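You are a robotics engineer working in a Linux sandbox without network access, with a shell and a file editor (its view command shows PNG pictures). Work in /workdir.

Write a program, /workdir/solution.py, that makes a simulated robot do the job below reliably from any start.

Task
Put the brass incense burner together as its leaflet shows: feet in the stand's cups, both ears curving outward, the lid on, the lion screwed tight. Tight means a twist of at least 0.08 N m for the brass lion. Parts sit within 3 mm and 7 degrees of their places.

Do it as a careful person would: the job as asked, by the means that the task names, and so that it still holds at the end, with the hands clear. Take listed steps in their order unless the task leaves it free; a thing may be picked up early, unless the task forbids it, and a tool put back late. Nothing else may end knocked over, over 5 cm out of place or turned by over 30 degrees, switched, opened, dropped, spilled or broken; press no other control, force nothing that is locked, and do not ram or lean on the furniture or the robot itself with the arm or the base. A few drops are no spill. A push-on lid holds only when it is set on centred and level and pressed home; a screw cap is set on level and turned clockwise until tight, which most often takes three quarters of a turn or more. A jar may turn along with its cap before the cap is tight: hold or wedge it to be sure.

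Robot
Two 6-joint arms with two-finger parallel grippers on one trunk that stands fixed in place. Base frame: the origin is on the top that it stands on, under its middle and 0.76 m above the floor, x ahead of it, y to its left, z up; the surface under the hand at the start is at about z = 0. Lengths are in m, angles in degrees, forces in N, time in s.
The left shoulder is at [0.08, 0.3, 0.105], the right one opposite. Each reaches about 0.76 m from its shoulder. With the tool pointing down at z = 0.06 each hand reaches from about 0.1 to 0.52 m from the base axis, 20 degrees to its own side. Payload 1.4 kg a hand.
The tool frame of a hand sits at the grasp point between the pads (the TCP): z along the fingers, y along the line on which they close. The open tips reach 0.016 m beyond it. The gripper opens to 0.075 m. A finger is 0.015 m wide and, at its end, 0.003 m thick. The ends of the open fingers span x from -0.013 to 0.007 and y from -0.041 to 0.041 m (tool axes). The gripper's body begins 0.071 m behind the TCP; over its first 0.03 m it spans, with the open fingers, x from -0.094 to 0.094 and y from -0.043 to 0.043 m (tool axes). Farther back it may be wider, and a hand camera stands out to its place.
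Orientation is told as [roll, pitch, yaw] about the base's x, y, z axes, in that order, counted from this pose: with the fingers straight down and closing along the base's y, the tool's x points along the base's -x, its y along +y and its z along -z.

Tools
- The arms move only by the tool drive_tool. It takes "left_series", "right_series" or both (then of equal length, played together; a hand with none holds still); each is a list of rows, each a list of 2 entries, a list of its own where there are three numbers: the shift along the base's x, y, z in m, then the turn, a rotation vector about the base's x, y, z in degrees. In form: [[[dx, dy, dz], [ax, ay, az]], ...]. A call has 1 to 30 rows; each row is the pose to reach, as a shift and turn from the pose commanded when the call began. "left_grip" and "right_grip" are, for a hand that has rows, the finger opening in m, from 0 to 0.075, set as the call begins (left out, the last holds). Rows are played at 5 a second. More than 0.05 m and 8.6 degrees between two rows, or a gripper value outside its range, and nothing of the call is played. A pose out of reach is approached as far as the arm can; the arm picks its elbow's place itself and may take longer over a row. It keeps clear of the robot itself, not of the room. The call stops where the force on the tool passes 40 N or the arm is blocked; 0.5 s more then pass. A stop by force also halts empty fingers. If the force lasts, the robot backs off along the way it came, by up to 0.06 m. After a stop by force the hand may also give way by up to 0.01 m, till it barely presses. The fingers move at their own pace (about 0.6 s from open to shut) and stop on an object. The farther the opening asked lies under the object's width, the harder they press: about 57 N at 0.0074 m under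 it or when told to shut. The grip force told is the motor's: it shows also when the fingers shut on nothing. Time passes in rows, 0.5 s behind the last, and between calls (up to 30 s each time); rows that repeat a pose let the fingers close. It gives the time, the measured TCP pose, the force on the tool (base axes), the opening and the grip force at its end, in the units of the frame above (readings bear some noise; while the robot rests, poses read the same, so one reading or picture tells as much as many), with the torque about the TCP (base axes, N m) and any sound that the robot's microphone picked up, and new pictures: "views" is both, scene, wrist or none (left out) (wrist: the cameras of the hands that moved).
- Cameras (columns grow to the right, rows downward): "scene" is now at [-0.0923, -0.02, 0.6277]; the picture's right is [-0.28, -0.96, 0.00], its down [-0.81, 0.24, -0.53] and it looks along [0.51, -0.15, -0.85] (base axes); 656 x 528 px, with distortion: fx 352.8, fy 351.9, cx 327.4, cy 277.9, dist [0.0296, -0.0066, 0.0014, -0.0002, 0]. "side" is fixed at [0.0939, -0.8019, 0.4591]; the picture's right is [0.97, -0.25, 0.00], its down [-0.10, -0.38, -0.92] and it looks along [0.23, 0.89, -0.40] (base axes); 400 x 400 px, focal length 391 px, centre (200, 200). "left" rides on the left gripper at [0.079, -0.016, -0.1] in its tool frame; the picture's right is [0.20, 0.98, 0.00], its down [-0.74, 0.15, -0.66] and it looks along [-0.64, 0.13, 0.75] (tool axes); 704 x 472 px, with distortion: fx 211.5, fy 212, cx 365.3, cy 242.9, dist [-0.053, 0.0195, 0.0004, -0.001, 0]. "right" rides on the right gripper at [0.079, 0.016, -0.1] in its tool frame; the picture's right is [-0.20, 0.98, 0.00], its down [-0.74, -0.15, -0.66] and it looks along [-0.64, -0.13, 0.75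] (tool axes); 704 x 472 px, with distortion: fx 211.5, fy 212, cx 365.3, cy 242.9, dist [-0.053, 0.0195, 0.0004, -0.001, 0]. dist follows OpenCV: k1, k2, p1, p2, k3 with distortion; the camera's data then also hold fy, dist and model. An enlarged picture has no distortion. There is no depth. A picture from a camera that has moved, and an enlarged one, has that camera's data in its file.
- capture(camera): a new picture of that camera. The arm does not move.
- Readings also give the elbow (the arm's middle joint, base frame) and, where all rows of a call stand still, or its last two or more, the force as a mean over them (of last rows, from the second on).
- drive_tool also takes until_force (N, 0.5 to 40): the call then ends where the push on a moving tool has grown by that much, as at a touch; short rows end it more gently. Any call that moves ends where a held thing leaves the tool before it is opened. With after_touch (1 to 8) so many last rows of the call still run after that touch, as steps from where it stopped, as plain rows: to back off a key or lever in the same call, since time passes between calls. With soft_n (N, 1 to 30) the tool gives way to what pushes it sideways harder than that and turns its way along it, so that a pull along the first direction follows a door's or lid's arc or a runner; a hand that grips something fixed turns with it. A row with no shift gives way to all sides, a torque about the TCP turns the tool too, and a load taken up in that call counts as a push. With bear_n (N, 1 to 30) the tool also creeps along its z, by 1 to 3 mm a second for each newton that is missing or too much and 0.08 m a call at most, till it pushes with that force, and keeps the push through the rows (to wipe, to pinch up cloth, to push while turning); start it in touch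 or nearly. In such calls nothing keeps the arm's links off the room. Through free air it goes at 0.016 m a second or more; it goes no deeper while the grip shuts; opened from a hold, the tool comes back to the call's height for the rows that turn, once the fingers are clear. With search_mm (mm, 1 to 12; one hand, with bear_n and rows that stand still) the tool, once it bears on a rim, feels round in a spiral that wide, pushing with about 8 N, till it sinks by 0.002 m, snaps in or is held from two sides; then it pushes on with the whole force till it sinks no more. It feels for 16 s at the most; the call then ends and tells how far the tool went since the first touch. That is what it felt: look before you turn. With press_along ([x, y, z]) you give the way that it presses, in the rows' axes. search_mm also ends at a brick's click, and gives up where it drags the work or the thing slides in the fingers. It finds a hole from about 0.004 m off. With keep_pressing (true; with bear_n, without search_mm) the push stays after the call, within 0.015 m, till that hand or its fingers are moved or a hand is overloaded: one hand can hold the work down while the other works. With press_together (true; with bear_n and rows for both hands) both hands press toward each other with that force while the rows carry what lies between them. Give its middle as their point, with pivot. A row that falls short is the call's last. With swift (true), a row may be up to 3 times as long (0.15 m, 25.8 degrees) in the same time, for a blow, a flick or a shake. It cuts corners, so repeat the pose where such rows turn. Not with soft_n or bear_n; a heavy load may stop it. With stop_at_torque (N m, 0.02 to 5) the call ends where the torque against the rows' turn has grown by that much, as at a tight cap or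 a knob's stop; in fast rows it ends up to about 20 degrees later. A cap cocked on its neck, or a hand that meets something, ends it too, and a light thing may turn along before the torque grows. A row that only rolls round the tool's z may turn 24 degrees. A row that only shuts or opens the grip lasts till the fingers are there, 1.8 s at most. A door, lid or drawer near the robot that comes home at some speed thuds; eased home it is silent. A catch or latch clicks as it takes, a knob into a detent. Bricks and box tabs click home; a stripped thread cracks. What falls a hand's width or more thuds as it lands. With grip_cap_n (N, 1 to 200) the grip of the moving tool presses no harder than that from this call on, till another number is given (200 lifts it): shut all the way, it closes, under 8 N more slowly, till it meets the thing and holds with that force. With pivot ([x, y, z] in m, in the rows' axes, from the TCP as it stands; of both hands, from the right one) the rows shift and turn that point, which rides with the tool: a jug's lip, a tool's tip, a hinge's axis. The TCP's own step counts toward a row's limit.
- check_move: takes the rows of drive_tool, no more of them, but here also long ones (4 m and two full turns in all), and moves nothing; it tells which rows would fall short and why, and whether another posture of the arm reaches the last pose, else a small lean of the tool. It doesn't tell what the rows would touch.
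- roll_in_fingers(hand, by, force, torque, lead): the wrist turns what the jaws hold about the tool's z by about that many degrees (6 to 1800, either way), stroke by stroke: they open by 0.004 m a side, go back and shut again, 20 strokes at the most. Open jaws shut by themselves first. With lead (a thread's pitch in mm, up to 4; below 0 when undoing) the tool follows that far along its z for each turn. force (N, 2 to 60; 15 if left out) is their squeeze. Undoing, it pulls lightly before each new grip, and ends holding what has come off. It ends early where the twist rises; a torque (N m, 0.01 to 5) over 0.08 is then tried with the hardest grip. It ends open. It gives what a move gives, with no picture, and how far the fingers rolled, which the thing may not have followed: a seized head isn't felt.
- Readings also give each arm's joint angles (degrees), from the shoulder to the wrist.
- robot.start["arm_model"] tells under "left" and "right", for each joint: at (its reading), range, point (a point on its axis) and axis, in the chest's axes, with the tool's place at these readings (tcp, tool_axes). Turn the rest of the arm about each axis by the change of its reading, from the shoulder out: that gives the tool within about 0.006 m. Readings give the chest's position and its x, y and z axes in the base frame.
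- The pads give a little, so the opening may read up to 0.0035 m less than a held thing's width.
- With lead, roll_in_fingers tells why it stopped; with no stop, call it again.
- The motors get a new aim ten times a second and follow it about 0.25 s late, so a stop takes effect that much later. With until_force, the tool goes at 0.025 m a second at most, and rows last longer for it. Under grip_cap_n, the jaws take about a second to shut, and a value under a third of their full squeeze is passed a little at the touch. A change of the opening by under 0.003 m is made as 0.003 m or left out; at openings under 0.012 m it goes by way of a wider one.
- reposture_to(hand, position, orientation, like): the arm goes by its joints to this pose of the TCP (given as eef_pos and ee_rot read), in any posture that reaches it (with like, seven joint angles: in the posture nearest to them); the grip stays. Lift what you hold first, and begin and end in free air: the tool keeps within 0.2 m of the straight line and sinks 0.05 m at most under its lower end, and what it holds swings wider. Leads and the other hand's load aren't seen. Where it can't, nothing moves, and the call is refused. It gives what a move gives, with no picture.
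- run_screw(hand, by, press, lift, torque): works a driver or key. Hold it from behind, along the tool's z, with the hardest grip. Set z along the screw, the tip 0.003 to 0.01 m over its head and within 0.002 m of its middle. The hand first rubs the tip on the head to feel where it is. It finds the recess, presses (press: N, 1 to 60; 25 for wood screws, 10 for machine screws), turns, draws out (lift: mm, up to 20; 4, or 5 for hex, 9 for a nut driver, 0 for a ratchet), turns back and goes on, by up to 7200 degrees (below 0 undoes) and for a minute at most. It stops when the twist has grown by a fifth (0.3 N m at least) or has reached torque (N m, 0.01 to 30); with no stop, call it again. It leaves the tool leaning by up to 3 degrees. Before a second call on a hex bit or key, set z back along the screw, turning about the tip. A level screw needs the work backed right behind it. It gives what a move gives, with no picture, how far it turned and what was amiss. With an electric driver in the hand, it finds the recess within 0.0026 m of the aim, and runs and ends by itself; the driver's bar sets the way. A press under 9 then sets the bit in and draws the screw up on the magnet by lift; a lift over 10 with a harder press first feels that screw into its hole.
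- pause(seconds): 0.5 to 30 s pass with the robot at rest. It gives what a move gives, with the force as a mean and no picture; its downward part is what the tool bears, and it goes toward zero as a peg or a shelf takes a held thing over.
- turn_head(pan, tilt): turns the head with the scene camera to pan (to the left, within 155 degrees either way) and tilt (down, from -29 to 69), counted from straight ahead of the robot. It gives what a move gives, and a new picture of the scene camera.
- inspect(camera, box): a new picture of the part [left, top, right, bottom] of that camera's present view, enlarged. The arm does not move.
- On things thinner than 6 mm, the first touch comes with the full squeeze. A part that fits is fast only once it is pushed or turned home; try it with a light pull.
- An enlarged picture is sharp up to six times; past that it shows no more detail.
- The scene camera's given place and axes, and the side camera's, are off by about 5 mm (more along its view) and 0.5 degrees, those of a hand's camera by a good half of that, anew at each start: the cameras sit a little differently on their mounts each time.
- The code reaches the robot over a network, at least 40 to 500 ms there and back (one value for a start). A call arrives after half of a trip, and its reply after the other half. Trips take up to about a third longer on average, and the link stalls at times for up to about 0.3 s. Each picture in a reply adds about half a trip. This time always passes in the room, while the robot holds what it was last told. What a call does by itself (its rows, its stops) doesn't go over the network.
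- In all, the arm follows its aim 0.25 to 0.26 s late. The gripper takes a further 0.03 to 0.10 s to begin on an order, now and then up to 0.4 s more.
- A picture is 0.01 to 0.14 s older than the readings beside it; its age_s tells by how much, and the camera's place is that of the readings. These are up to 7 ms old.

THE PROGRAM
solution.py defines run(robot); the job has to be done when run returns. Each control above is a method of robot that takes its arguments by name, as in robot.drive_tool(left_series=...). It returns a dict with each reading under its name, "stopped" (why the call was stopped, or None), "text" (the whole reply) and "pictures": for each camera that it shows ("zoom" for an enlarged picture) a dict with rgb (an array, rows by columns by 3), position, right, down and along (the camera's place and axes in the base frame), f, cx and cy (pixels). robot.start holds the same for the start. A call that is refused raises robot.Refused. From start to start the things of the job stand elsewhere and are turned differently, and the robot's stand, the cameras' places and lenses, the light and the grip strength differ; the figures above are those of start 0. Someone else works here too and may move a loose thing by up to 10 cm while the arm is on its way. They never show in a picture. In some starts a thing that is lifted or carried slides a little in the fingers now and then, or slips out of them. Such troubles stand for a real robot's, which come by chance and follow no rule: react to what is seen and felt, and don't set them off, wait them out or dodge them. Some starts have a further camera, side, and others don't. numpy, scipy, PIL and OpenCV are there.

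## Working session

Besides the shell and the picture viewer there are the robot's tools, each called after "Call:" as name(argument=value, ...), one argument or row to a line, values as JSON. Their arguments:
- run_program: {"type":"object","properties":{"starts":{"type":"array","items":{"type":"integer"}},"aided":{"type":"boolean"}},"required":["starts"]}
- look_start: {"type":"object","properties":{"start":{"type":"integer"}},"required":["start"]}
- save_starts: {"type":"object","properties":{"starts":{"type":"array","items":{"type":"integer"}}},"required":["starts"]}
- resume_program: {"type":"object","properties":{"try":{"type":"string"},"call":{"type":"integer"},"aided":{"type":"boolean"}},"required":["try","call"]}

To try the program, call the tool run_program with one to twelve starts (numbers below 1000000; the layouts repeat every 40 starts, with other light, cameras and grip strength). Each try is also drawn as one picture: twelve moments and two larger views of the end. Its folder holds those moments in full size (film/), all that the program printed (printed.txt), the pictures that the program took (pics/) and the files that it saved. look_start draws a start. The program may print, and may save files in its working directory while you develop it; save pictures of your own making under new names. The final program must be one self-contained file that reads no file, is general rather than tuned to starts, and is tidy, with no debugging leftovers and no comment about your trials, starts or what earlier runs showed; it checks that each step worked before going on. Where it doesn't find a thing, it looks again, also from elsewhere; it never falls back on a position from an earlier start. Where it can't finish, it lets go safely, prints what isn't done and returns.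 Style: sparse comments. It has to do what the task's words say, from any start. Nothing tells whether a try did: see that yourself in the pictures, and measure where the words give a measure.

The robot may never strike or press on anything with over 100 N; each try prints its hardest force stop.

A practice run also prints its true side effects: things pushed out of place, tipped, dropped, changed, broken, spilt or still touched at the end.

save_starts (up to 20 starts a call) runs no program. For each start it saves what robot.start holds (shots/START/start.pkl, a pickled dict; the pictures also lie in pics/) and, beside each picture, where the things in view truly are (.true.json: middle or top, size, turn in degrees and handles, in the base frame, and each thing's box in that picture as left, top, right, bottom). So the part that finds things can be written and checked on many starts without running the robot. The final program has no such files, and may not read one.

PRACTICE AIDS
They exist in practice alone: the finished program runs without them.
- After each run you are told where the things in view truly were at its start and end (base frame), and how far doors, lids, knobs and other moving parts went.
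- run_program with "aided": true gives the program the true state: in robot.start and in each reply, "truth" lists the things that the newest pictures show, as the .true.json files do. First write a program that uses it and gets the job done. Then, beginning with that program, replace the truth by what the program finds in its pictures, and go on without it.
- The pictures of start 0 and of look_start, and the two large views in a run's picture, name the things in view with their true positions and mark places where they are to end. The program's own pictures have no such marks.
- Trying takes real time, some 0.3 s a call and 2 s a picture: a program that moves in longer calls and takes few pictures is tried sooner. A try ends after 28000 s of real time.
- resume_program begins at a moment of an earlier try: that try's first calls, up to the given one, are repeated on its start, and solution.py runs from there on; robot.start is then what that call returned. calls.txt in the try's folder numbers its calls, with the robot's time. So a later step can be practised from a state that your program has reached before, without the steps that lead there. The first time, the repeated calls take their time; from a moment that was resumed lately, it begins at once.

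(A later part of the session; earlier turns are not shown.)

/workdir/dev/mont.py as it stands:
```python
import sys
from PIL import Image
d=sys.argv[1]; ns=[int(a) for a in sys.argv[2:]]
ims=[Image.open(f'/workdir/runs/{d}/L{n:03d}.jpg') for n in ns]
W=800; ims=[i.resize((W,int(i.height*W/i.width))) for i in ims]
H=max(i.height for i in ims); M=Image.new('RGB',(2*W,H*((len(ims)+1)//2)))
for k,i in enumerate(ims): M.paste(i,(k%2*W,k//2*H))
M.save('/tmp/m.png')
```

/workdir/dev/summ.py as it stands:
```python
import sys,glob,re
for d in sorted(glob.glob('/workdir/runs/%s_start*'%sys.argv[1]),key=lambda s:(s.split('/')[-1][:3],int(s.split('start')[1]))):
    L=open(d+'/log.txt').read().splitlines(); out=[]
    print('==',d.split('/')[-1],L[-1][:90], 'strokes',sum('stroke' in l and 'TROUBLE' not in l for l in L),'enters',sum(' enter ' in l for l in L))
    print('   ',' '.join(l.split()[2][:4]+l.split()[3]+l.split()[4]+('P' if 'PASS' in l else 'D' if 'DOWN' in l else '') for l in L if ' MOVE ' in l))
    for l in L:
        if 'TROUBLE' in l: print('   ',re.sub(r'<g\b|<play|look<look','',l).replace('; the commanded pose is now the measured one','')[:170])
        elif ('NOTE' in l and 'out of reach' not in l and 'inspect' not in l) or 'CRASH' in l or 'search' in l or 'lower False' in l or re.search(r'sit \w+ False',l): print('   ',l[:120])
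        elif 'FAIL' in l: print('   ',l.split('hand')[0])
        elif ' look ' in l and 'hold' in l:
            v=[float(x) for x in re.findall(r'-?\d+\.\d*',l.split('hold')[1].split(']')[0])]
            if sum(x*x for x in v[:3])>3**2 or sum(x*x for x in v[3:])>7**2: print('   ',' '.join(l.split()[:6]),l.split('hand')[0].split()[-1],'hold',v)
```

Call:
run_program(
  starts=[58,66,67,80,81,82,83,84,85,86,87,88],
  aided=true,
)

```text
start 58: the program ran to its end; ended at 1103 s after 578 calls; force stops 0; side effects: none; picture: runs/043_start58/film.png
truly, at the start (base frame, m): burner stand middle [0.332, -0.035, 0.017], turned -45.0 degrees; burner bowl middle [0.439, -0.228, 0.052], turned -49.0 degrees; burner lid middle [0.297, 0.116, 0.025], turned -58.0 degrees; burner ear middle [0.253, 0.043, 0.02], turned 119.0 degrees; burner ear middle [0.522, -0.14, 0.053], turned 40.0 degrees; brass lion middle [0.134, -0.07, 0.01], turned -106.0 degrees; wooden ear block middle [0.488, -0.123, 0.014], turned -50.0 degrees; burner leaflet middle [0.522, 0.112, 0.133], turned -45.0 degrees; sweets box leaflet middle [0.637, 0.326, 0.133], turned 135.0 degrees; lotus seed dish middle [0.612, 0.562, 0.023], turned 145.0 degrees; dining chair middle [0.526, -0.313, -0.342], turned -132.0 degrees
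truly, at the end (base frame, m): burner stand middle [0.332, -0.035, 0.017], turned -45.0 degrees; burner bowl middle [0.332, -0.036, 0.078], turned 75.0 degrees; burner lid middle [0.331, -0.036, 0.148], turned -178.0 degrees; burner ear middle [0.313, -0.106, 0.128], turned -105.0 degrees; burner ear middle [0.351, 0.034, 0.128], turned 75.0 degrees; brass lion middle [0.33, -0.034, 0.189], turned 49.0 degrees; fish sauce bottle cap middle [-0.12, -0.163, 0.264], turned 155.0 degrees; fish sauce bottle middle [-0.12, -0.163, 0.134], turned 155.0 degrees
Trying again: the ear has been moved
Trying again: the block has been moved
The burner is assembled.

start 66: the program ran to its end; ended at 1163 s after 564 calls; force stops 0; side effects: none; picture: runs/043_start66/film.png
truly, at the start (base frame, m): burner stand middle [0.332, 0.035, 0.017], turned -45.0 degrees; burner bowl middle [0.261, -0.154, 0.052], turned -39.0 degrees; burner lid middle [0.273, 0.173, 0.025], turned -94.0 degrees; burner ear middle [0.379, 0.139, 0.02], turned -158.0 degrees; burner ear middle [0.475, -0.16, 0.053], turned 22.0 degrees; brass lion middle [0.227, -0.024, 0.01], turned 60.0 degrees; wooden ear block middle [0.448, -0.133, 0.014], turned -68.0 degrees; burner leaflet middle [0.523, 0.183, 0.133], turned -45.0 degrees; sweets box leaflet middle [0.637, 0.397, 0.133], turned 135.0 degrees; dining chair middle [0.526, -0.242, -0.342], turned -132.0 degrees
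truly, at the end (base frame, m): burner stand middle [0.332, 0.035, 0.017], turned -45.0 degrees; burner bowl middle [0.333, 0.035, 0.078], turned 74.0 degrees; burner lid middle [0.333, 0.036, 0.148], turned 120.0 degrees; burner ear middle [0.312, -0.034, 0.128], turned -106.0 degrees; burner ear middle [0.352, 0.105, 0.128], turned 74.0 degrees; brass lion middle [0.331, 0.036, 0.189], turned 94.0 degrees
The burner is assembled.

start 67: the program ran to its end; ended at 1323 s after 682 calls; force stops 0; side effects: none; picture: runs/043_start67/film.png
truly, at the start (base frame, m): burner stand middle [0.342, 0.075, 0.017], turned -51.0 degrees; burner bowl middle [0.45, -0.154, 0.052], turned -27.0 degrees; burner lid middle [0.233, 0.16, 0.025], turned -150.0 degrees; burner ear middle [0.493, 0.0, 0.053], turned 55.0 degrees; burner ear middle [0.55, -0.04, 0.053], turned 55.0 degrees; brass lion middle [0.248, -0.061, 0.01], turned -130.0 degrees; burner leaflet middle [0.522, 0.183, 0.133], turned -45.0 degrees; wooden ear block middle [0.513, -0.032, 0.014], turned -35.0 degrees; sweets box leaflet middle [0.637, 0.397, 0.133], turned 135.0 degrees; dining chair middle [0.526, -0.242, -0.342], turned -132.0 degrees
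truly, at the end (base frame, m): burner stand middle [0.342, 0.075, 0.017], turned -51.0 degrees; burner bowl middle [0.342, 0.075, 0.078], turned 67.0 degrees; burner lid middle [0.343, 0.076, 0.148], turned 57.0 degrees; burner ear middle [0.314, 0.008, 0.128], turned -113.0 degrees; burner ear middle [0.37, 0.142, 0.128], turned 67.0 degrees; brass lion middle [0.342, 0.078, 0.189], turned 10.0 degrees
Trying again: stopped in row 13 (right hand): the held thing left the tool; the commanded pose is now the measured one
Trying again: stopped in row 6 (right hand): the held thing left the tool; the commanded pose is now the measured one
Trying again: stopped in row 5 (right hand): the held thing left the tool; the commanded pose is now the measured one
The burner is assembled.

start 80: the program ran to its end; ended at 1218 s after 619 calls; force stops 0; side effects: none; picture: runs/043_start80/film.png
truly, at the start (base frame, m): burner stand middle [0.237, -0.033, 0.017], turned -98.0 degrees; burner bowl middle [0.298, -0.244, 0.052], turned -94.0 degrees; burner lid middle [0.405, 0.001, 0.025], turned -173.0 degrees; burner ear middle [0.428, -0.234, 0.053], turned 8.0 degrees; burner ear middle [0.337, -0.095, 0.012], turned 66.0 degrees; brass lion middle [0.462, -0.104, 0.01], turned 56.0 degrees; wooden ear block middle [0.418, -0.27, 0.014], turned -82.0 degrees; burner leaflet middle [0.599, -0.14, 0.133], turned -90.0 degrees; dining chair middle [0.301, -0.443, -0.342], turned -177.0 degrees
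truly, at the end (base frame, m): burner stand middle [0.237, -0.033, 0.017], turned -98.0 degrees; burner bowl middle [0.237, -0.033, 0.078], turned -99.0 degrees; burner lid middle [0.237, -0.034, 0.148], turned 28.0 degrees; burner ear middle [0.249, 0.038, 0.128], turned 81.0 degrees; burner ear middle [0.226, -0.105, 0.128], turned -99.0 degrees; brass lion middle [0.236, -0.036, 0.189], turned 151.0 degrees; wooden ear block middle [0.418, -0.27, 0.014], turned -82.0 degrees; fish sauce bottle cap middle [-0.05, 0.12, 0.264], turned 110.0 degrees; fish sauce bottle middle [-0.05, 0.12, 0.134], turned 110.0 degrees
Trying again: stopped in row 9 (left hand): the held thing left the tool; the commanded pose is now the measured one
The burner is assembled.

start 81: the program ran to its end; ended at 971 s after 534 calls; force stops 0; side effects: none; picture: runs/043_start81/film.png
truly, at the start (base frame, m): burner stand middle [0.336, 0.043, 0.017], turned -47.0 degrees; burner bowl middle [0.44, -0.146, 0.052], turned -68.0 degrees; burner lid middle [0.218, 0.097, 0.025], turned -53.0 degrees; burner ear middle [0.159, -0.017, 0.012], turned -179.0 degrees; burner ear middle [0.54, -0.027, 0.053], turned 51.0 degrees; brass lion middle [0.217, -0.025, 0.01], turned 12.0 degrees; burner leaflet middle [0.527, 0.187, 0.133], turned -46.0 degrees; wooden ear block middle [0.504, -0.016, 0.014], turned -39.0 degrees; sweets box leaflet middle [0.637, 0.397, 0.133], turned 135.0 degrees; dining chair middle [0.526, -0.242, -0.342], turned -132.0 degrees
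truly, at the end (base frame, m): burner stand middle [0.336, 0.043, 0.017], turned -47.0 degrees; burner bowl middle [0.336, 0.043, 0.078], turned 72.0 degrees; burner lid middle [0.337, 0.043, 0.148], turned 171.0 degrees; burner ear middle [0.313, -0.026, 0.128], turned -108.0 degrees; burner ear middle [0.358, 0.112, 0.128], turned 72.0 degrees; brass lion middle [0.335, 0.043, 0.189], turned 93.0 degrees
The burner is assembled.

start 82: the program ran to its end; ended at 1199 s after 627 calls; force stops 0; side effects: none; picture: runs/043_start82/film.png
truly, at the start (base frame, m): burner stand middle [0.31, -0.11, 0.017], turned -90.0 degrees; burner bowl middle [0.147, -0.183, 0.052], turned -92.0 degrees; burner lid middle [0.39, 0.0, 0.025], turned -90.0 degrees; burner ear middle [0.326, 0.076, 0.012], turned 11.0 degrees; burner ear middle [0.293, -0.335, 0.053], turned -9.0 degrees; brass lion middle [0.217, 0.018, 0.01], turned -130.0 degrees; wooden ear block middle [0.284, -0.298, 0.014], turned -99.0 degrees; burner leaflet middle [0.549, -0.14, 0.133], turned -90.0 degrees
truly, at the end (base frame, m): burner stand middle [0.31, -0.11, 0.017], turned -90.0 degrees; burner bowl middle [0.31, -0.11, 0.078], turned 149.0 degrees; burner lid middle [0.31, -0.111, 0.148], turned 123.0 degrees; burner ear middle [0.248, -0.073, 0.128], turned 149.0 degrees; burner ear middle [0.372, -0.147, 0.128], turned -31.0 degrees; brass lion middle [0.31, -0.109, 0.189], turned -6.0 degrees; wooden ear block middle [0.285, -0.298, 0.014], turned -98.0 degrees; fish sauce bottle cap middle [-0.1, 0.12, 0.264], turned 110.0 degrees
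Trying again: the bowl is not where it was expected
Trying again: stopped in row 7 (right hand): the held thing left the tool; the commanded pose is now the measured one
Trying again: stopped in row 9 (left hand): the held thing left the tool; the commanded pose is now the measured one
The burner is assembled.

start 83: the program ran to its end; ended at 1262 s after 669 calls; force stops 0; side effects: none; picture: runs/043_start83/film.png
truly, at the start (base frame, m): burner stand middle [0.345, -0.006, 0.017], turned -36.0 degrees; burner bowl middle [0.414, -0.193, 0.052], turned -58.0 degrees; burner lid middle [0.234, 0.071, 0.025], turned 38.0 degrees; burner ear middle [0.487, -0.08, 0.053], turned 52.0 degrees; burner ear middle [0.542, -0.123, 0.053], turned 52.0 degrees; brass lion middle [0.155, -0.051, 0.01], turned 165.0 degrees; wooden ear block middle [0.506, -0.113, 0.014], turned -38.0 degrees; burner leaflet middle [0.528, 0.111, 0.133], turned -46.0 degrees; sweets box leaflet middle [0.637, 0.326, 0.133], turned 135.0 degrees; dining chair middle [0.526, -0.313, -0.342], turned -132.0 degrees
truly, at the end (base frame, m): burner stand middle [0.345, -0.006, 0.017], turned -36.0 degrees; burner bowl middle [0.346, -0.005, 0.078], turned 83.0 degrees; burner lid middle [0.346, -0.005, 0.148], turned 149.0 degrees; burner ear middle [0.337, -0.077, 0.128], turned -97.0 degrees; burner ear middle [0.354, 0.067, 0.128], turned 83.0 degrees; brass lion middle [0.347, -0.003, 0.189], turned -37.0 degrees; fish sauce bottle cap middle [-0.12, -0.163, 0.264], turned 155.0 degrees; fish sauce bottle middle [-0.12, -0.163, 0.134], turned 155.0 degrees
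Trying again: the fingers do not get to the ear
Trying again: the block has been moved
The burner is assembled.

start 84: the program ran to its end; ended at 1072 s after 595 calls; force stops 0; side effects: none; picture: runs/043_start84/film.png
truly, at the start (base frame, m): burner stand middle [0.332, -0.035, 0.017], turned -45.0 degrees; burner bowl middle [0.391, -0.238, 0.052], turned -21.0 degrees; burner lid middle [0.246, 0.066, 0.025], turned 166.0 degrees; burner ear middle [0.206, -0.061, 0.012], turned -33.0 degrees; burner ear middle [0.565, -0.147, 0.053], turned 38.0 degrees; brass lion middle [0.383, 0.055, 0.01], turned 94.0 degrees; wooden ear block middle [0.532, -0.129, 0.014], turned -52.0 degrees; burner leaflet middle [0.522, 0.112, 0.133], turned -45.0 degrees; sweets box leaflet middle [0.637, 0.326, 0.133], turned 135.0 degrees; dining chair middle [0.526, -0.313, -0.342], turned -132.0 degrees
truly, at the end (base frame, m): burner stand middle [0.332, -0.035, 0.017], turned -45.0 degrees; burner bowl middle [0.332, -0.036, 0.078], turned 74.0 degrees; burner lid middle [0.332, -0.035, 0.148], turned 30.0 degrees; burner ear middle [0.312, -0.105, 0.128], turned -106.0 degrees; burner ear middle [0.352, 0.034, 0.128], turned 74.0 degrees; brass lion middle [0.33, -0.033, 0.189], turned 44.0 degrees; fish sauce bottle cap middle [-0.12, -0.163, 0.264], turned 155.0 degrees; fish sauce bottle middle [-0.12, -0.163, 0.134], turned 155.0 degrees
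Trying again: the bowl is not where it was expected
The burner is assembled.

start 85: the program ran to its end; ended at 1009 s after 570 calls; force stops 0; side effects: none; picture: runs/043_start85/film.png
truly, at the start (base frame, m): burner stand middle [0.318, 0.063, 0.017], turned -39.0 degrees; burner bowl middle [0.389, -0.155, 0.052], turned -40.0 degrees; burner lid middle [0.201, 0.117, 0.025], turned 44.0 degrees; burner ear middle [0.197, -0.071, 0.012], turned -40.0 degrees; burner ear middle [0.501, -0.064, 0.053], turned 56.0 degrees; brass lion middle [0.274, -0.042, 0.01], turned 74.0 degrees; burner leaflet middle [0.529, 0.188, 0.133], turned -46.0 degrees; wooden ear block middle [0.463, -0.057, 0.014], turned -34.0 degrees; sweets box leaflet middle [0.637, 0.397, 0.133], turned 135.0 degrees; dining chair middle [0.526, -0.242, -0.342], turned -132.0 degrees
truly, at the end (base frame, m): burner stand middle [0.318, 0.063, 0.017], turned -39.0 degrees; burner bowl middle [0.318, 0.063, 0.078], turned 79.0 degrees; burner lid middle [0.317, 0.064, 0.148], turned -125.0 degrees; burner ear middle [0.305, -0.008, 0.128], turned -101.0 degrees; burner ear middle [0.331, 0.135, 0.128], turned 79.0 degrees; brass lion middle [0.316, 0.065, 0.189], turned 52.0 degrees; burner leaflet middle [0.529, 0.188, 0.133], turned -46.0 degrees
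The burner is assembled.

start 86: the program ran to its end; ended at 1501 s after 782 calls; force stops 0; side effects: none; picture: runs/043_start86/film.png
truly, at the start (base frame, m): burner stand middle [0.323, 0.04, 0.017], turned -47.0 degrees; burner bowl middle [0.344, -0.179, 0.052], turned -56.0 degrees; burner lid middle [0.288, 0.196, 0.025], turned 55.0 degrees; burner ear middle [0.203, 0.052, 0.012], turned 125.0 degrees; burner ear middle [0.462, -0.107, 0.053], turned 37.0 degrees; brass lion middle [0.232, -0.069, 0.01], turned -27.0 degrees; burner leaflet middle [0.524, 0.185, 0.133], turned -45.0 degrees; wooden ear block middle [0.429, -0.088, 0.014], turned -53.0 degrees; sweets box leaflet middle [0.637, 0.397, 0.133], turned 135.0 degrees; dining chair middle [0.526, -0.242, -0.342], turned -132.0 degrees
truly, at the end (base frame, m): burner stand middle [0.323, 0.04, 0.017], turned -47.0 degrees; burner bowl middle [0.323, 0.041, 0.078], turned 73.0 degrees; burner lid middle [0.323, 0.041, 0.148], turned -53.0 degrees; burner ear middle [0.301, -0.028, 0.128], turned -107.0 degrees; burner ear middle [0.344, 0.11, 0.128], turned 73.0 degrees; brass lion middle [0.322, 0.041, 0.189], turned 93.0 degrees
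Trying again: stopped in row 8 (right hand): the held thing left the tool; the commanded pose is now the measured one
Trying again: the block has been moved
Trying again: the block has been moved
Trying again: a pose is out of reach
Trying again: a pose is out of reach
Trying again: a pose is out of reach
Trying again: the lion has swung in the fingers
The burner is assembled.

start 87: the program ran to its end; ended at 1024 s after 535 calls; force stops 0; side effects: none; picture: runs/043_start87/film.png
truly, at the start (base frame, m): burner stand middle [0.347, -0.005, 0.017], turned -41.0 degrees; burner bowl middle [0.353, -0.262, 0.052], turned -42.0 degrees; burner lid middle [0.257, 0.103, 0.025], turned -105.0 degrees; burner ear middle [0.471, -0.135, 0.053], turned 70.0 degrees; burner ear middle [0.179, -0.004, 0.012], turned -54.0 degrees; brass lion middle [0.219, -0.089, 0.01], turned -31.0 degrees; wooden ear block middle [0.499, -0.161, 0.014], turned -20.0 degrees; burner leaflet middle [0.522, 0.112, 0.133], turned -45.0 degrees; sweets box leaflet middle [0.637, 0.326, 0.133], turned 135.0 degrees; dining chair middle [0.526, -0.313, -0.342], turned -132.0 degrees
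truly, at the end (base frame, m): burner stand middle [0.347, -0.005, 0.017], turned -41.0 degrees; burner bowl middle [0.348, -0.005, 0.078], turned 78.0 degrees; burner lid middle [0.348, -0.004, 0.148], turned 110.0 degrees; burner ear middle [0.362, 0.066, 0.128], turned 78.0 degrees; burner ear middle [0.333, -0.076, 0.128], turned -102.0 degrees; brass lion middle [0.346, -0.004, 0.189], turned 87.0 degrees; fish sauce bottle cap middle [-0.12, -0.163, 0.264], turned 155.0 degrees; fish sauce bottle middle [-0.12, -0.163, 0.134], turned 155.0 degrees
The burner is assembled.

start 88: the program ran to its end; ended at 1347 s after 748 calls; force stops 0; side effects: none; picture: runs/043_start88/film.png
truly, at the start (base frame, m): burner stand middle [0.164, -0.101, 0.017], turned 164.0 degrees; burner bowl middle [0.392, -0.276, 0.052], turned -32.0 degrees; burner lid middle [0.252, 0.028, 0.025], turned -103.0 degrees; burner ear middle [0.463, -0.16, 0.053], turned 43.0 degrees; burner ear middle [0.342, -0.045, 0.012], turned 115.0 degrees; brass lion middle [0.245, -0.188, 0.023], turned -44.0 degrees; wooden ear block middle [0.476, -0.196, 0.014], turned -47.0 degrees; lotus seed dish middle [0.576, 0.527, 0.023], turned 145.0 degrees; burner leaflet middle [0.487, 0.077, 0.133], turned -45.0 degrees; sweets box leaflet middle [0.602, 0.291, 0.133], turned 135.0 degrees; dining chair middle [0.267, 0.568, -0.342], turned 45.0 degrees; dining chair middle [0.491, -0.348, -0.342], turned -132.0 degrees; sweets box lid middle [0.601, 0.707, 0.041], turned 135.0 degrees
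truly, at the end (base frame, m): burner stand middle [0.164, -0.101, 0.017], turned 164.0 degrees; burner bowl middle [0.164, -0.101, 0.078], turned -77.0 degrees; burner lid middle [0.164, -0.101, 0.148], turned 50.0 degrees; burner ear middle [0.148, -0.03, 0.128], turned 103.0 degrees; burner ear middle [0.181, -0.171, 0.128], turned -77.0 degrees; brass lion middle [0.162, -0.101, 0.189], turned 102.0 degrees; fish sauce bottle cap middle [-0.156, -0.198, 0.264], turned 155.0 degrees; fish sauce bottle middle [-0.156, -0.198, 0.134], turned 155.0 degrees
Trying again: the bowl has been moved
Trying again: the bowl is not where it was expected
Trying again: the ear has swung in the fingers
Trying again: the bowl is not where it was expected
The burner is assembled.
```

```bash
cd /workdir/dev && python3 summ.py 043 2>&1 | cut -c1-190
```

```text
== 043_start58 1102 END calls 578 cpu 135 [] strokes 15 enters 1
    bowl0.2r ear8.1rP ear8.5rP ear8.8lP ear5.2rP ear0.8l ear0.1r lid0.0r lion1.5r
     159 TROUBLE the ear has been moved @ glance<glance<travel<approach
     188 TROUBLE the block has been moved @ glance<glance<approach<pick<advance
    422 look 30 r ok x1 ear:0.64/0.88 hold [-1.2, -0.8, -2.9, 0.2, 0.0, -0.3]
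== 043_start66 1161 END calls 564 cpu 146 [] strokes 16 enters 1
    ear8.7rD bowl0.3l ear0.0r ear1.4r lid0.0r lion2.8r
== 043_start67 1322 END calls 682 cpu 339 [] strokes 15 enters 1
    bowl0.1r bowl5.5rD bowl0.1l ear0.0r ear9.5rP ear4.5lP ear0.0r lid0.0r lid0.0r lion3.3r lion1.3r
     100 TROUBLE stopped in row 13 (right hand): the held thing left the tool @ play<follow<travel
    159 look 10 r ok x29 bowl:0.59/0.62 hold [-27.9, 0.2, 9.5, 0.5, -17.4, 2.2]
     638 TROUBLE stopped in row 6 (right hand): the held thing left the tool @ play<follow<travel
    699 look 52 r ok x1 lid:0.14/0.71 hold [2.7, 2.5, 1.7, 1.2, -1.7, -0.9]
    703 look 53 r ok x1 lid:0.63/0.73 hold [1.5, -2.3, 4.0, -1.3, 0.9, 0.8]
    760 look 59 r ok x1 lion:0.65/0.67 hold [-1.6, 0.1, 2.9, -2.3, -2.9, -1.2]
     766 TROUBLE stopped in row 5 (right hand): the held thing left the tool @ play<follow<travel
== 043_start80 1217 END calls 619 cpu 171 [] strokes 15 enters 1
    ear12.3lD bowl0.1l ear0.0r ear5.8rP ear0.7l lid0.0l lion4.4r
      53 search block ear
     238    NOTE drive_tool heard: thud
     244 TROUBLE stopped in row 9 (left hand): the held thing left the tool @ play<follow<travel
== 043_start81  970 END calls 534 cpu 151 [] strokes 16 enters 1
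    bowl0.5r ear0.0r ear7.0lP ear1.0r lid0.0r lion1.6l
== 043_start82 1197 END calls 627 cpu 175 [] strokes 16 enters 1
    bowl0.3l lion6.4rD bowl0.9r ear6.0rP ear6.5rP ear0.1l ear2.0r lid0.0l lion2.4l lion3.4l
      86 TROUBLE the bowl is not where it was expected @ <approach<pick<advance
      86  look 5 l FAIL x2 bowl:0.14/0.07 
     300 TROUBLE stopped in row 7 (right hand): the held thing left the tool @ play<follow<slide<pick
    410 look 27 l ok x1 ear:0.76/0.68 hold [3.0, 1.0, -1.5, -0.4, 3.3, 0.9]
     655 TROUBLE stopped in row 9 (left hand): the held thing left the tool @ play<follow<slide<pick
== 043_start83 1262 END calls 669 cpu 158 [] strokes 17 enters 1
    bowl0.5r ear0.1r ear9.3rP ear4.7lP ear4.7lP ear0.2r lid0.0r lid0.1r lion0.5l
    297 look 25 r ok x1 ear:0.53/0.72 hold [2.0, -1.8, -2.0, 1.9, 0.5, -0.1]
     382 TROUBLE the fingers do not get to the ear @ grasp<hand_over<deliver
     507 TROUBLE the block has been moved @ glance<glance<travel<approach
     585   lower False [-0.6  1.4  5.1  0.3 -0.5  0.2]
== 043_start84 1071 END calls 595 cpu 138 [] strokes 15 enters 1
    lion5.5rD bowl0.1r ear8.5rP ear0.3l ear0.8l ear0.1r lid0.0r lion2.5l
     322 TROUBLE the bowl is not where it was expected @ <watch<lower
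     322  look 27 l FAIL x30 bowl:0.28/0.29 stand:-1.00/0.46 ear:0.66/0.67 
== 043_start85 1008 END calls 570 cpu 143 [] strokes 15 enters 1
    lion5.7lD bowl0.2r ear0.0r ear9.1rP ear0.2l lid0.0r lion0.9l
    343 look 31 r ok x1 ear:0.66/0.90 hold [-1.7, 0.3, 3.2, 0.6, 0.8, -1.2]
== 043_start86 1500 END calls 782 cpu 220 [] strokes 16 enters 1
    lion6.2rD lion6.7lD bowl0.3r ear0.0r ear6.2lP ear0.0r lid0.0r lion3.7r lion2.1r lion2.5l lion1.8l lion2.8l lion4.8l lion23.0lD lion3.8r
      99 TROUBLE stopped in row 8 (right hand): the held thing left the tool @ play<follow<slide<pick
     630 TROUBLE the block has been moved @ glance<glance<approach<pick<advance
     664 TROUBLE the block has been moved @ glance<glance<approach<pick<advance
     752 TROUBLE a pose is out of reach @ carry<lower<seat
     799 TROUBLE a pose is out of reach @ slide<align<seat
     842 TROUBLE a pose is out of reach @ slide<align<seat
     885 TROUBLE the lion has swung in the fingers @ <watch<align
     885  look 59 l FAIL x2 lid:0.59/0.75 stand:-1.00/-1.00 bowl:0.36/0.54 ear:0.82/0.00 ear:0.75/0.84 lion:0.64/0.57 
== 043_start87 1024 END calls 535 cpu 172 [] strokes 16 enters 1
    bowl0.2r ear6.5rP ear0.9l ear0.2r lid0.0r lion4.2r
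     334   lower False [ 0.8 -1.1 15.   0.1 -0.2 -0.1]
== 043_start88 1346 END calls 748 cpu 158 [] strokes 18 enters 1
    ear12.2rD ear12.1lD bowl0.0l ear5.8rP ear0.0l ear8.8lP ear1.1l ear10.0lP ear6.0rP ear1.5l ear0.2r lid0.0l lion4.0l
      80 TROUBLE the bowl has been moved @ glance<glance<travel<approach
    329 look 24 l ok x1 ear:0.65/0.45 hold [-0.5, 1.2, 2.8, -0.9, -3.4, 1.4]
     377   lower False [ 3.6 -7.9 12.  -1.  -0.7 -0.4]
     420   lower False [-0.5  0.7 16.6 -0.6 -0.3  0.6]
    430 look 37 l ok x2 ear:0.60/0.40 hold [2.3, -1.0, -4.1, -4.3, 1.3, -2.0]
     471 TROUBLE the bowl is not where it was expected @ <watch<lower
     471  look 41 l FAIL x30 bowl:0.41/0.44 stand:-1.00/0.59 ear:0.38/0.14 
     501 TROUBLE the ear has swung in the fingers @ <hand_over<deliver
     501  look 42 l FAIL x29 ear:0.46/0.23 
     528 TROUBLE the bowl is not where it was expected @ <watch<align
     528  look 43 l FAIL x30 bowl:0.38/0.48 stand:-1.00/0.54 ear:0.48/0.22 
```

```bash
cd /workdir/dev && for s in 58 83 86; do echo == $s; grep -h "glance\|TROUBLE the block\|TROUBLE the ear has been" ../runs/043_start$s/log.txt | grep "blo\|TROUBLE" | cut -c1-150; done; echo; grep -v "NOTE" ../runs/043_start86/log.txt | awk '$1>=600 && $1<=1010' | cut -c1-210 | grep -v "withdraw$\|checkpoint\|carried\|overview"
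```

```text
== 58
  82   glance r staS0.75 bowW0.71 bowS0.67 lidS0.81 bloW0.62 bloS0.71 earW0.82 earS0.86 earS0.82 lioS0.72 0.4s
  96   glance r staS0.74 lidS0.82 bloW0.72 bloS0.75 earW0.90 earS0.85 earS0.80 lioS0.73 0.4s
 159 TROUBLE the ear has been moved @ glance<glance<travel<g<approach
 188 TROUBLE the block has been moved @ glance<glance<approach<pick<advance
 188   glance r bloS0.00 0.1s
 212   glance l staW0.74 staS0.67 lidW0.79 lidS0.81 bloW0.79 bloS0.83 earW0.66 earS0.85 earW0.65 earS0.84 lioS0.71 0.6s
 216   glance l staW0.75 staS0.65 lidW0.78 bloS0.84 earS0.86 earW0.88 earS0.78 lioW0.71 lioS0.71 0.5s
 388   glance r staS0.67 lidS0.83 bloW0.63 bloS0.81 earW0.88 earS0.84 lioS0.71 0.4s
 498   glance r staW0.72 lidW0.74 bloS0.34 lioS0.72 0.3s
 576   glance r staW0.70 staS0.67 bloW0.55 bloS0.79 lioW0.60 lioS0.72 0.4s
 581   glance r bloS0.38 lioW0.61 lioS0.72 0.3s
== 83
  78   glance r staS0.80 bowW0.63 bowS0.71 lidS0.88 bloW0.23 bloS0.52 earW0.84 earS0.78 earW0.84 earS0.76 lioS0.73 0.5s
  96   glance r staS0.79 lidS0.88 bloW0.23 bloS0.59 earW0.93 earS0.91 earW0.90 earS0.83 lioS0.73 0.5s
 178   glance r staW0.64 staS0.70 lidS0.88 bloW0.20 bloS0.77 earW0.90 earS0.91 earW0.75 earS0.84 lioS0.71 0.5s
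 265   glance r staW0.59 staS0.71 lidS0.87 bloW0.19 bloS0.72 earW0.95 earS0.88 lioS0.71 0.4s
 267   glance r staW0.60 staS0.71 lidS0.87 bloW0.19 bloS0.74 earW0.87 earS0.88 lioS0.71 0.5s
 327   glance l bloW0.56 lioS0.65 0.2s
 507 TROUBLE the block has been moved @ glance<glance<travel<g<approach
 507   glance r staW0.72 lidW0.75 lidS0.90 bloW0.17 0.3s
 687   glance l staS0.78 bloS0.69 0.1s
== 86
  82   glance r staW0.72 staS0.78 bowW0.64 lidW0.80 lidS0.87 bloW0.57 bloS0.69 earW0.78 earW0.79 earS0.81 lioW0.69 lioS0.71 0.5s
 148   glance l staW0.81 staS0.77 bowS0.72 lidS0.87 bloW0.78 earW0.80 earW0.66 earS0.81 lioW0.61 lioS0.71 0.6s
 152   glance l staW0.63 bowW0.65 bloW0.60 earS0.59 earW0.85 earS0.80 lioW0.58 0.5s
 179   glance l staW0.78 staS0.77 bowS0.73 lidW0.80 lidS0.84 bloW0.75 bloS0.69 earS0.88 earS0.81 0.4s
 220   glance r staS0.79 bowW0.72 bowS0.52 lidS0.85 bloW0.53 bloS0.71 earW0.81 earS0.86 earS0.79 lioS0.66 0.4s
 233   glance r staS0.80 lidS0.87 bloW0.65 bloS0.77 earW0.83 earS0.87 earS0.81 lioS0.66 0.3s
 298   glance r staW0.71 staS0.74 lidS0.87 bloW0.63 bloS0.78 earW0.87 earS0.81 earS0.81 lioS0.66 0.4s
 411   glance l staW0.64 lidS0.94 bloW0.63 earW0.61 earS0.80 lioS0.63 0.4s
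 449   glance r staS0.70 lidS0.86 bloW0.69 lioS0.65 0.3s
 630 TROUBLE the block has been moved @ glance<glance<approach<pick<advance
 630   glance r bloS0.01 0.1s
 664 TROUBLE the block has been moved @ glance<glance<approach<pick<advance
 664   glance r bloS0.01 0.1s
 690   glance l staS0.71 bloS0.74 lioW0.66 lioS0.66 0.3s
 696   glance l staS0.71 bloS0.74 lioW0.62 lioS0.58 0.3s
 738   glance l bloS0.73 0.1s
 796   glance l staS0.71 bloS0.72 0.1s
 840   glance l staS0.71 bloS0.72 0.1s
 883   glance l staS0.69 bloS0.71 0.1s
 933   glance l staW0.63 staS0.76 bloW0.65 bloS0.69 0.2s
 968   glance r staS0.76 bloW0.66 bloS0.75 lioW0.60 lioS0.69 0.2s
 971   glance r staW0.69 staS0.76 bloW0.73 bloS0.74 lioW0.69 lioS0.68 0.4s

 604  look 48 r ok x1 lid:0.64/0.83 stand:0.51/0.70 bowl:0.68/0.59 ear:0.83/0.88 ear:0.89/0.84 hand [ 0.1 -0.6  0.9  0.1 -0.  -0.1] subj [-0.4 -0.1  0.4 -0. ] 0.7s
 604   sit lid True [ 0.6 -0.2  0.2  0.1 -0.2  0. ]
 611 MOVE lion 3.7 r w23 z5 t44>-52 3s
 627   glance r lioW0.67 lioS0.63 0.2s
 630  look 49 r ok x1 lion:0.69/0.64 hand [ 0.8  0.2  0.4  0.1 -0.1 -0.1] subj [-0.2 -0.1  0.6 -0.5] 0.2s
 630 TROUBLE the block has been moved @ glance<glance<approach<pick<advance
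 630   glance r bloS0.01 0.1s
 648 MOVE lion 2.1 r w23 z4 t45>-52 1s
 661   glance r lioW0.68 lioS0.65 0.2s
 664  look 50 r ok x1 lion:0.69/0.52 hand [ 0.4  0.2 -0.1  0.  -0.  -0. ] subj [-0.4 -0.2  0.3 -0.2] 0.2s
 664 TROUBLE the block has been moved @ glance<glance<approach<pick<advance
 664   glance r bloS0.01 0.1s
 682 MOVE lion 2.5 l w23 z4 t5>100 1s
 690   glance l staS0.71 bloS0.74 lioW0.66 lioS0.66 0.3s
 696  look 51 l ok x1 lion:0.68/0.58 hand [-0.1 -0.6 -0.7 -0.1 -0.1 -0.1] subj [-0.4 -0.1  0.4 -0.3] 0.2s
 696   glance l staS0.71 bloS0.74 lioW0.62 lioS0.58 0.3s
 700  look 52 l ok x1 lion:0.71/0.30 hand [-0.9  0.4 -0.4  0.1  0.2 -0.1] subj [-0.3  0.2 -0.  -0.3] 0.2s
 710    shut left 22.1 23.0
 710   grasp lion gap 22.1 of 23.0
 714  look 53 l ok x1 lion:0.76/0.33 hand [ 0.1 -0.3 -0.1 -0.1 -0.   0. ] subj [-1.1 -0.4 38.2 -0.3] hold [-0.3  0.1 -0.1 -2.  -0.7  0.4] 0.2s
 714 seat left
 738   glance l bloS0.73 0.1s
 742  look 54 l ok x1 lid:0.59/0.68 stand:-1.00/-1.00 bowl:-1.00/0.49 ear:0.65/-1.00 ear:0.79/0.83 lion:0.50/0.53 hand [ 2.7 -2.9  2.2  0.6 -0.4  0. ] subj [ 0.  -0.3 -0.3 -0.1] hold [ 0.1  0.   0.4  0.7  3.6 -
 752  look 55 l ok x1 lid:0.62/0.55 stand:-1.00/-1.00 bowl:0.57/0.46 ear:0.68/0.65 ear:0.57/0.84 lion:0.61/0.53 hand [ 0.2  0.4  1.  -0.1 -0.1  0.2] subj [0.1 0.1 0.1 0.4] hold [ 0.2  0.  -0.1 -0.7  0.8 -0. ] 0
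 752   align [-0.1  0.5 -1.1  0.3  1.3  0.6]
 752  look 56 l ok x1 lid:0.62/0.55 stand:-1.00/-1.00 bowl:0.58/0.48 ear:0.68/0.65 ear:0.56/0.83 lion:0.64/0.55 hand [ 0.  -0.   0.1 -0.   0.   0. ] subj [ 0. -0.  0. -0.] hold [ 0.  -0.  -0.1 -0.6  0.1  0.2] 0
 752 TROUBLE a pose is out of reach @ carry<lower<g<seat<g
 778 MOVE lion 1.8 l w23 z4 t15>100 1s
 778 seat left
 796   glance l staS0.71 bloS0.72 0.1s
 799  look 57 l ok x1 lid:0.59/0.74 stand:-1.00/-1.00 bowl:0.31/0.56 ear:0.79/-1.00 ear:0.74/0.83 lion:0.66/0.53 hand [-0.  -0.3 -0.2  0.1  0.  -0.1] subj [ 0.1 -0.3 -0.  -0.2] hold [ 0.2  0.1  0.7 -1.   0.3  0
 799 TROUBLE a pose is out of reach @ slide<align<g<seat<g
 822 MOVE lion 2.8 l w23 z4 t15>100 0s
 822 seat left
 840   glance l staS0.71 bloS0.72 0.1s
 842  look 58 l ok x1 lid:0.59/0.73 stand:-1.00/-1.00 bowl:0.38/0.56 ear:0.82/0.00 ear:0.76/0.83 lion:0.67/0.57 hand [-0.3 -0.8 -0.3  0.1 -0.  -0.3] subj [ 0.3 -0.2 -0.2 -0.2] hold [ 0.  -0.  -0.  -0.1  0.1  0.
 842 TROUBLE a pose is out of reach @ slide<align<g<seat<g
 865 MOVE lion 4.8 l w23 z4 t14>100 1s
 865 seat left
 883   glance l staS0.69 bloS0.71 0.1s
 885 TROUBLE the lion has swung in the fingers @ look<look<watch<align<g
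 885  look 59 l FAIL x2 lid:0.59/0.75 stand:-1.00/-1.00 bowl:0.36/0.54 ear:0.82/0.00 ear:0.75/0.84 lion:0.64/0.57 hand [ 0.1  0.4  0.5 -0.  -0.1  0. ] subj [ 0.1 -0.2  0.1 -0.1] hold [ 1.2  0.   2.   0.6 13.2  
 910 MOVE lion 23.0 l w23 z3 t17>20 DOWN [ 28. -16.] 12s
 910 put_down left
 933   glance l staW0.63 staS0.76 bloW0.65 bloS0.69 0.2s
 936  look 60 l ok x1 lion:0.69/0.29 hand [-0.7 -0.9  0.2 -0.2  0.1 -0.1] subj [ -4.4   4.7 -83.   -0.1] hold [ 0.3 -0.1 -0.3 -0.2  0.2  0.2] 0.1s
 940  look 61 l ok x1 lion:0.68/0.30 hand [-0.3 -0.2 -0.1 -0.   0.1 -0. ] subj [ -0.1   1.7 -32.6   0.1] hold [ 0.   0.  -0.1 -0.3  0.2  0.1] 0.2s
 960 MOVE lion 3.8 r w23 z4 t-17>84 3s
 968   glance r staS0.76 bloW0.66 bloS0.75 lioW0.60 lioS0.69 0.2s
 971  look 62 r ok x1 lion:0.73/0.66 hand [-0.5 -0.1  0.   0.   0.2  0.1] subj [ 0.1 -0.1 -0.3  0. ] 0.1s
 971   glance r staW0.69 staS0.76 bloW0.73 bloS0.74 lioW0.69 lioS0.68 0.4s
 975  look 63 r ok x1 lion:0.71/0.67 hand [0.3 0.3 0.1 0.2 0.  0.1] subj [-0.1  0.   0.1  0.1] 0.1s
 980    shut right 23.7 21.4
 980   grasp lion gap 23.7 of 23.0
 983  look 64 r ok x1 lion:0.69/0.57 hand [-0.3  0.1 -0.1  0.   0.1 -0. ] subj [ 2.1  0.1 38.2  4.4] hold [-0.8 -0.9  0.6  0.4  1.9 -4. ] 0.2s
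 983 seat right
 998   glance r staS0.62 0.1s
 999  look 65 r ok x1 lid:0.68/0.76 stand:-1.00/-1.00 bowl:0.43/0.60 ear:0.79/0.88 ear:0.71/-1.00 lion:0.62/0.21 hand [ 0.8 -0.8  0.7  0.1 -0.1 -0.2] subj [ 0.1  0.  -0.   0.1] hold [ 0.3  0.2  0.2 -1.   2.6  1
1009  look 66 r ok x1 lid:0.67/0.73 stand:-1.00/-1.00 bowl:0.60/0.58 ear:0.62/0.88 ear:0.64/-1.00 lion:0.60/0.47 hand [ 0.  -0.2  0.2  0.1 -0.  -0. ] subj [ 0.  -0.   0.   0.2] hold [-0.   0.1  0.2 -1.4  0.8  1
```

```bash
cd /workdir/dev && grep -v "NOTE" ../runs/043_start88/log.txt | awk '$1>=300 && $1<=640' | cut -c1-230 | grep -v "withdraw$\|checkpoint\|carried\|overview"; python3 mont.py 043_start88 24 28 29 37 41 42
```

```text
 305    shut left 29.6 57.3
 305   grasp ear gap 29.6 of 30.0
 317  look 23 l ok x1 ear:0.60/0.00 hand [-0.  0. -0.  0.  0. -0.] subj [ 0.4 -0.8  1.2 -0.6] hold [ 0.2  1.7 -0.9 -4.1 -0.1 -1.3] 0.2s
 317 MOVE ear 0.0 l w30 z58 t-38>60 0s
 317 seat left
 329  look 24 l ok x1 bowl:0.53/0.61 stand:-1.00/0.57 ear:0.65/0.45 hand [-0.1  0.6  0.6 -0.   0.  -0.1] subj [ 0.1 -0.1  0.2 -0.1] hold [-0.5  1.2  2.8 -0.9 -3.4  1.4] 0.3s
 339  look 25 l ok x1 bowl:0.54/0.60 stand:-1.00/0.58 ear:0.68/0.47 hand [ 0.   0.4  0.3 -0.   0.1 -0.2] subj [-0.1  0.1  0.1  0. ] hold [-0.2  0.2  0.6 -0.4 -0.5  0.1] 0.3s
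 346  look 26 l ok x1 bowl:0.52/0.60 stand:-1.00/0.60 ear:0.68/0.44 hand [-0.1  0.  -0.1 -0.   0.1 -0.1] subj [-0.1 -0.1  0.1 -0. ] hold [-0.   0.1  0.1 -0.  -0.   0.1] 0.3s
 346   align [-0.5  0.  -0.9 -0.5 -1.  -0.1]
 367  look 27 l ok x1 bowl:0.45/0.53 stand:-1.00/0.55 ear:0.74/0.50 hand [-0.2  0.  -0.7  0.3  0.3  0.3] subj [ 0.3 -0.8 -0.  -0.1] hold [ 0.5 -0.3 -2.6 -0.1  2.7 -0.3] 0.4s
 372  look 28 l ok x1 bowl:0.52/0.52 stand:-1.00/0.59 ear:0.47/0.10 hand [ 0.3 -0.2  0.6 -0.1  0.   0. ] subj [ 0.   0.3  0.8 -0. ] hold [-1.4  1.2 -1.2  1.   1.2  1.4] 0.3s
 377  look 29 l ok x1 bowl:0.51/0.49 stand:-1.00/0.57 ear:0.47/0.08 hand [ 0.5  0.1 -0.   0.   0.1  0.1] subj [ 0.1  0.1  0.  -0.3] hold [-0.4  0.8 -1.   0.6  1.5  0.9] 0.3s
 377   lower False [ 3.6 -7.9 12.  -1.  -0.7 -0.4]
 377  look 30 l ok x1 bowl:0.50/0.48 stand:-1.00/0.60 ear:0.48/0.07 hand [ 0.1 -0.   0.1 -0.   0.1  0. ] subj [-0.1  0.   0.   0. ] hold [ 0.1  0.  -0.   0.7  0.9  0.2] 0.3s
 384  look 31 l ok x1 bowl:0.58/0.49 stand:-1.00/0.60 ear:0.50/0.18 hand [ 0.   0.1 -0.1  0.   0.1  0. ] subj [-0.   0.8 -0.8 -0.1] hold [ 0.1 -0.1 -0.1  0.8  1.2 -0.2] 0.3s
 393  look 32 l ok x1 bowl:0.53/0.48 stand:-1.00/0.59 ear:0.57/0.15 hand [-1.1 -0.2  0.1  0.   0.2 -0.2] subj [ 0.1 -0.3 -0.3 -0. ] hold [ 0.1 -0.  -0.3  0.6  1.1  0. ] 0.3s
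 401  look 33 l ok x1 bowl:0.55/0.49 stand:-1.00/0.60 ear:0.57/0.18 hand [ 0.6  0.  -0.   0.1 -0.   0.2] subj [-0.1  0.   0.2 -0.1] hold [ 0.1 -0.  -0.4  0.1  0.3  0.1] 0.3s
 408  look 34 l ok x1 bowl:0.57/0.48 stand:-1.00/0.61 ear:0.57/0.19 hand [-0.2 -0.2 -0.1  0.   0.   0. ] subj [-0.   0.  -0.1  0.1] hold [ 0.1 -0.  -0.2 -0.3  0.1 -0.2] 0.3s
 416   align [0.3 0.7 0.4 1.5 0.6 0.2]
 420  look 35 l ok x1 bowl:0.55/0.48 stand:-1.00/0.56 ear:0.63/0.10 hand [ 0.5 -0.1  0.2  0.  -0.   0.2] subj [ 0.1  0.1  0.  -0. ] hold [ 0.1  0.  -0.2 -0.3  0.1  0. ] 0.4s
 420   lower False [-0.5  0.7 16.6 -0.6 -0.3  0.6]
 420  look 36 l ok x1 bowl:0.54/0.48 stand:-1.00/0.55 ear:0.62/0.10 hand [ 0.1 -0.1 -0.1  0.1  0.   0.1] subj [ 0.  -0.1 -0.1 -0. ] hold [ 0.1 -0.  -0.3 -0.2  0.1 -0.1] 0.4s
 430  look 37 l ok x2 bowl:0.51/0.48 stand:-1.00/0.56 ear:0.60/0.40 hand [-1.2 -0.1 -0.2  0.1  0.1 -0.6] subj [ 0.  -0.1 -0.2  0. ] hold [ 2.3 -1.  -4.1 -4.3  1.3 -2. ] 0.7s
 439  look 38 l ok x1 bowl:0.51/0.55 stand:-1.00/0.63 ear:0.61/0.35 hand [ 0.   0.2  0.2  0.1 -0.1 -0.2] subj [-0.   0.1  0.3 -0. ] hold [-0.   0.  -0.  -0.2  0.2 -0. ] 0.2s
 445  look 39 l ok x1 bowl:0.54/0.54 stand:-1.00/0.63 ear:0.61/0.35 hand [-0.1  0.1 -0.1  0.   0.1  0. ] subj [-0.1 -0.  -0.1  0. ] hold [ 0.1 -0.  -0.2  0.   0.1  0. ] 0.3s
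 445   align [-0.4 -0.1  0.2  0.3  0.2  0.1]
 467  look 40 l ok x1 bowl:0.46/0.52 stand:-1.00/0.58 ear:0.56/0.38 hand [-0.4  0.3  0.5 -0.   0.  -0.2] subj [ 0.  -0.5  0.2  0.1] hold [-0.2  0.1  0.1  0.2  0.   0.2] 0.3s
 471 find_load left
 471 TROUBLE the bowl is not where it was expected @ look<look<watch<lower<g
 471  look 41 l FAIL x30 bowl:0.41/0.44 stand:-1.00/0.59 ear:0.38/0.14 hand [0. 0. 0. 0. 0. 0.] subj [0. 0. 0. 0.] hold [-26.5   9.9  52.4  -0.3 -46.3   5.7] 1.9s
 483   glance l staS0.65 lidS0.62 bloW0.72 earW0.84 lioW0.60 lioS0.63 0.4s
 490 MOVE ear 8.8 l w30 z57 t-8>64 PASS@[30  0 19] 0s
 490 hand_over left
 501 find_load left
 501 TROUBLE the ear has swung in the fingers @ look<look<hand_over<g<deliver
 501  look 42 l FAIL x29 ear:0.46/0.23 hand [ 1.9  1.7  1.5  0.  -0.3 -0.1] subj [  19.6 -216.3  116.3  -24.3] hold [ 27.1  -7.  -57.   -0.3  63.9  -7.5] 1.2s
 517 MOVE ear 1.1 l w30 z58 t-14>52 0s
 517 seat left
 517   glance l staW0.72 staS0.66 lidW0.81 lidS0.86 bloW0.68 bloS0.77 earW0.57 earS0.85 lioW0.65 lioS0.63 0.5s
 528 find_load left
 528 TROUBLE the bowl is not where it was expected @ look<look<watch<align<g
 528  look 43 l FAIL x30 bowl:0.38/0.48 stand:-1.00/0.54 ear:0.48/0.22 hand [0. 0. 0. 0. 0. 0.] subj [0. 0. 0. 0.] hold [-1.3 -0.4 -1.6 -1.6 -9.3  2.3] 2.3s
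 547 MOVE ear 10.0 l w30 z57 t21>56 PASS@[39  0 19] 0s
 547 hand_over left
 558  look 44 l ok x1 ear:0.43/0.47 hand [-0.8 -0.9  1.7 -0.4 -0.1 -0.3] subj [ 195.2 -265.4   55.5    8.8] hold [ 0.9  0.2  0.5 -0.2 -1.   0.1] 0.1s
 563  look 45 r ok x1 ear:0.80/0.84 hand [ 0.3  0.7  1.1  0.1 -0.1  0. ] subj [-1.5 -0.1  1.4 -5.3] 0.1s
 566  look 46 r ok x1 ear:0.71/0.83 hand [ 0.1 -0.2 -0.1 -0.1  0.1 -0. ] subj [-0. -0.  0. -0.] 0.1s
 578    shut right 10.4 58.3
 578   grasp ear gap 10.4 of 11.0
 591  look 47 r ok x1 ear:0.67/0.82 hand [-0.2  0.1 -0.7 -0.1  0.   0.1] subj [-2.1 -0.8  0.6 -5.1] hold [-0.2 -0.3 -0.1  0.5 -0.1 -0.5] 0.1s
 591 MOVE ear 6.0 r w11 z8 t64>94 PASS@[39 12 19] 0s
 591 hand_over right
 596   glance r staS0.65 lidS0.84 bloS0.76 lioS0.63 0.2s
 600  look 48 r ok x1 ear:0.67/0.75 hand [ 0.3  0.8  0.6 -0.  -0.3  0.2] subj [-16.2  49.5  -0.    6.5] hold [-0.1 -0.   0.1 -0.   0.1 -0.1] 0.1s
 606  look 49 l ok x1 ear:0.71/0.72 hand [ 0.8 -0.3  0.1 -0.1 -0.1 -0.2] subj [-0.  -0.   0.1  0.4] 0.1s
 610  look 50 l ok x1 ear:0.61/0.79 hand [-0.1 -1.   0.  -0.1 -0.  -0.2] subj [ 0.2  0.  -0.1 -0.2] 0.1s
 618    shut left 28.9 58.2
 618   grasp ear gap 28.9 of 30.0
 631  look 51 l ok x1 ear:0.66/0.63 hand [-0.3 -0.3 -0.2 -0.1  0.  -0.5] subj [ 0.7  0.3 -0.7  3.4] hold [-0.4  0.5 -0.1 -3.8 -0.2 -1.9] 0.1s
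 631 MOVE ear 1.5 l w30 z58 t47>60 0s
 631 seat left
 638  look 52 l ok x1 bowl:0.61/0.62 stand:-1.00/0.57 ear:0.72/0.46 hand [-0.8  0.2  0.3 -0.1  0.1 -0.1] subj [ 0.2 -0.1  0.1 -0.1] hold [ 0.1 -0.  -0.2 -0.5 -0.1 -0.1] 0.3s
```

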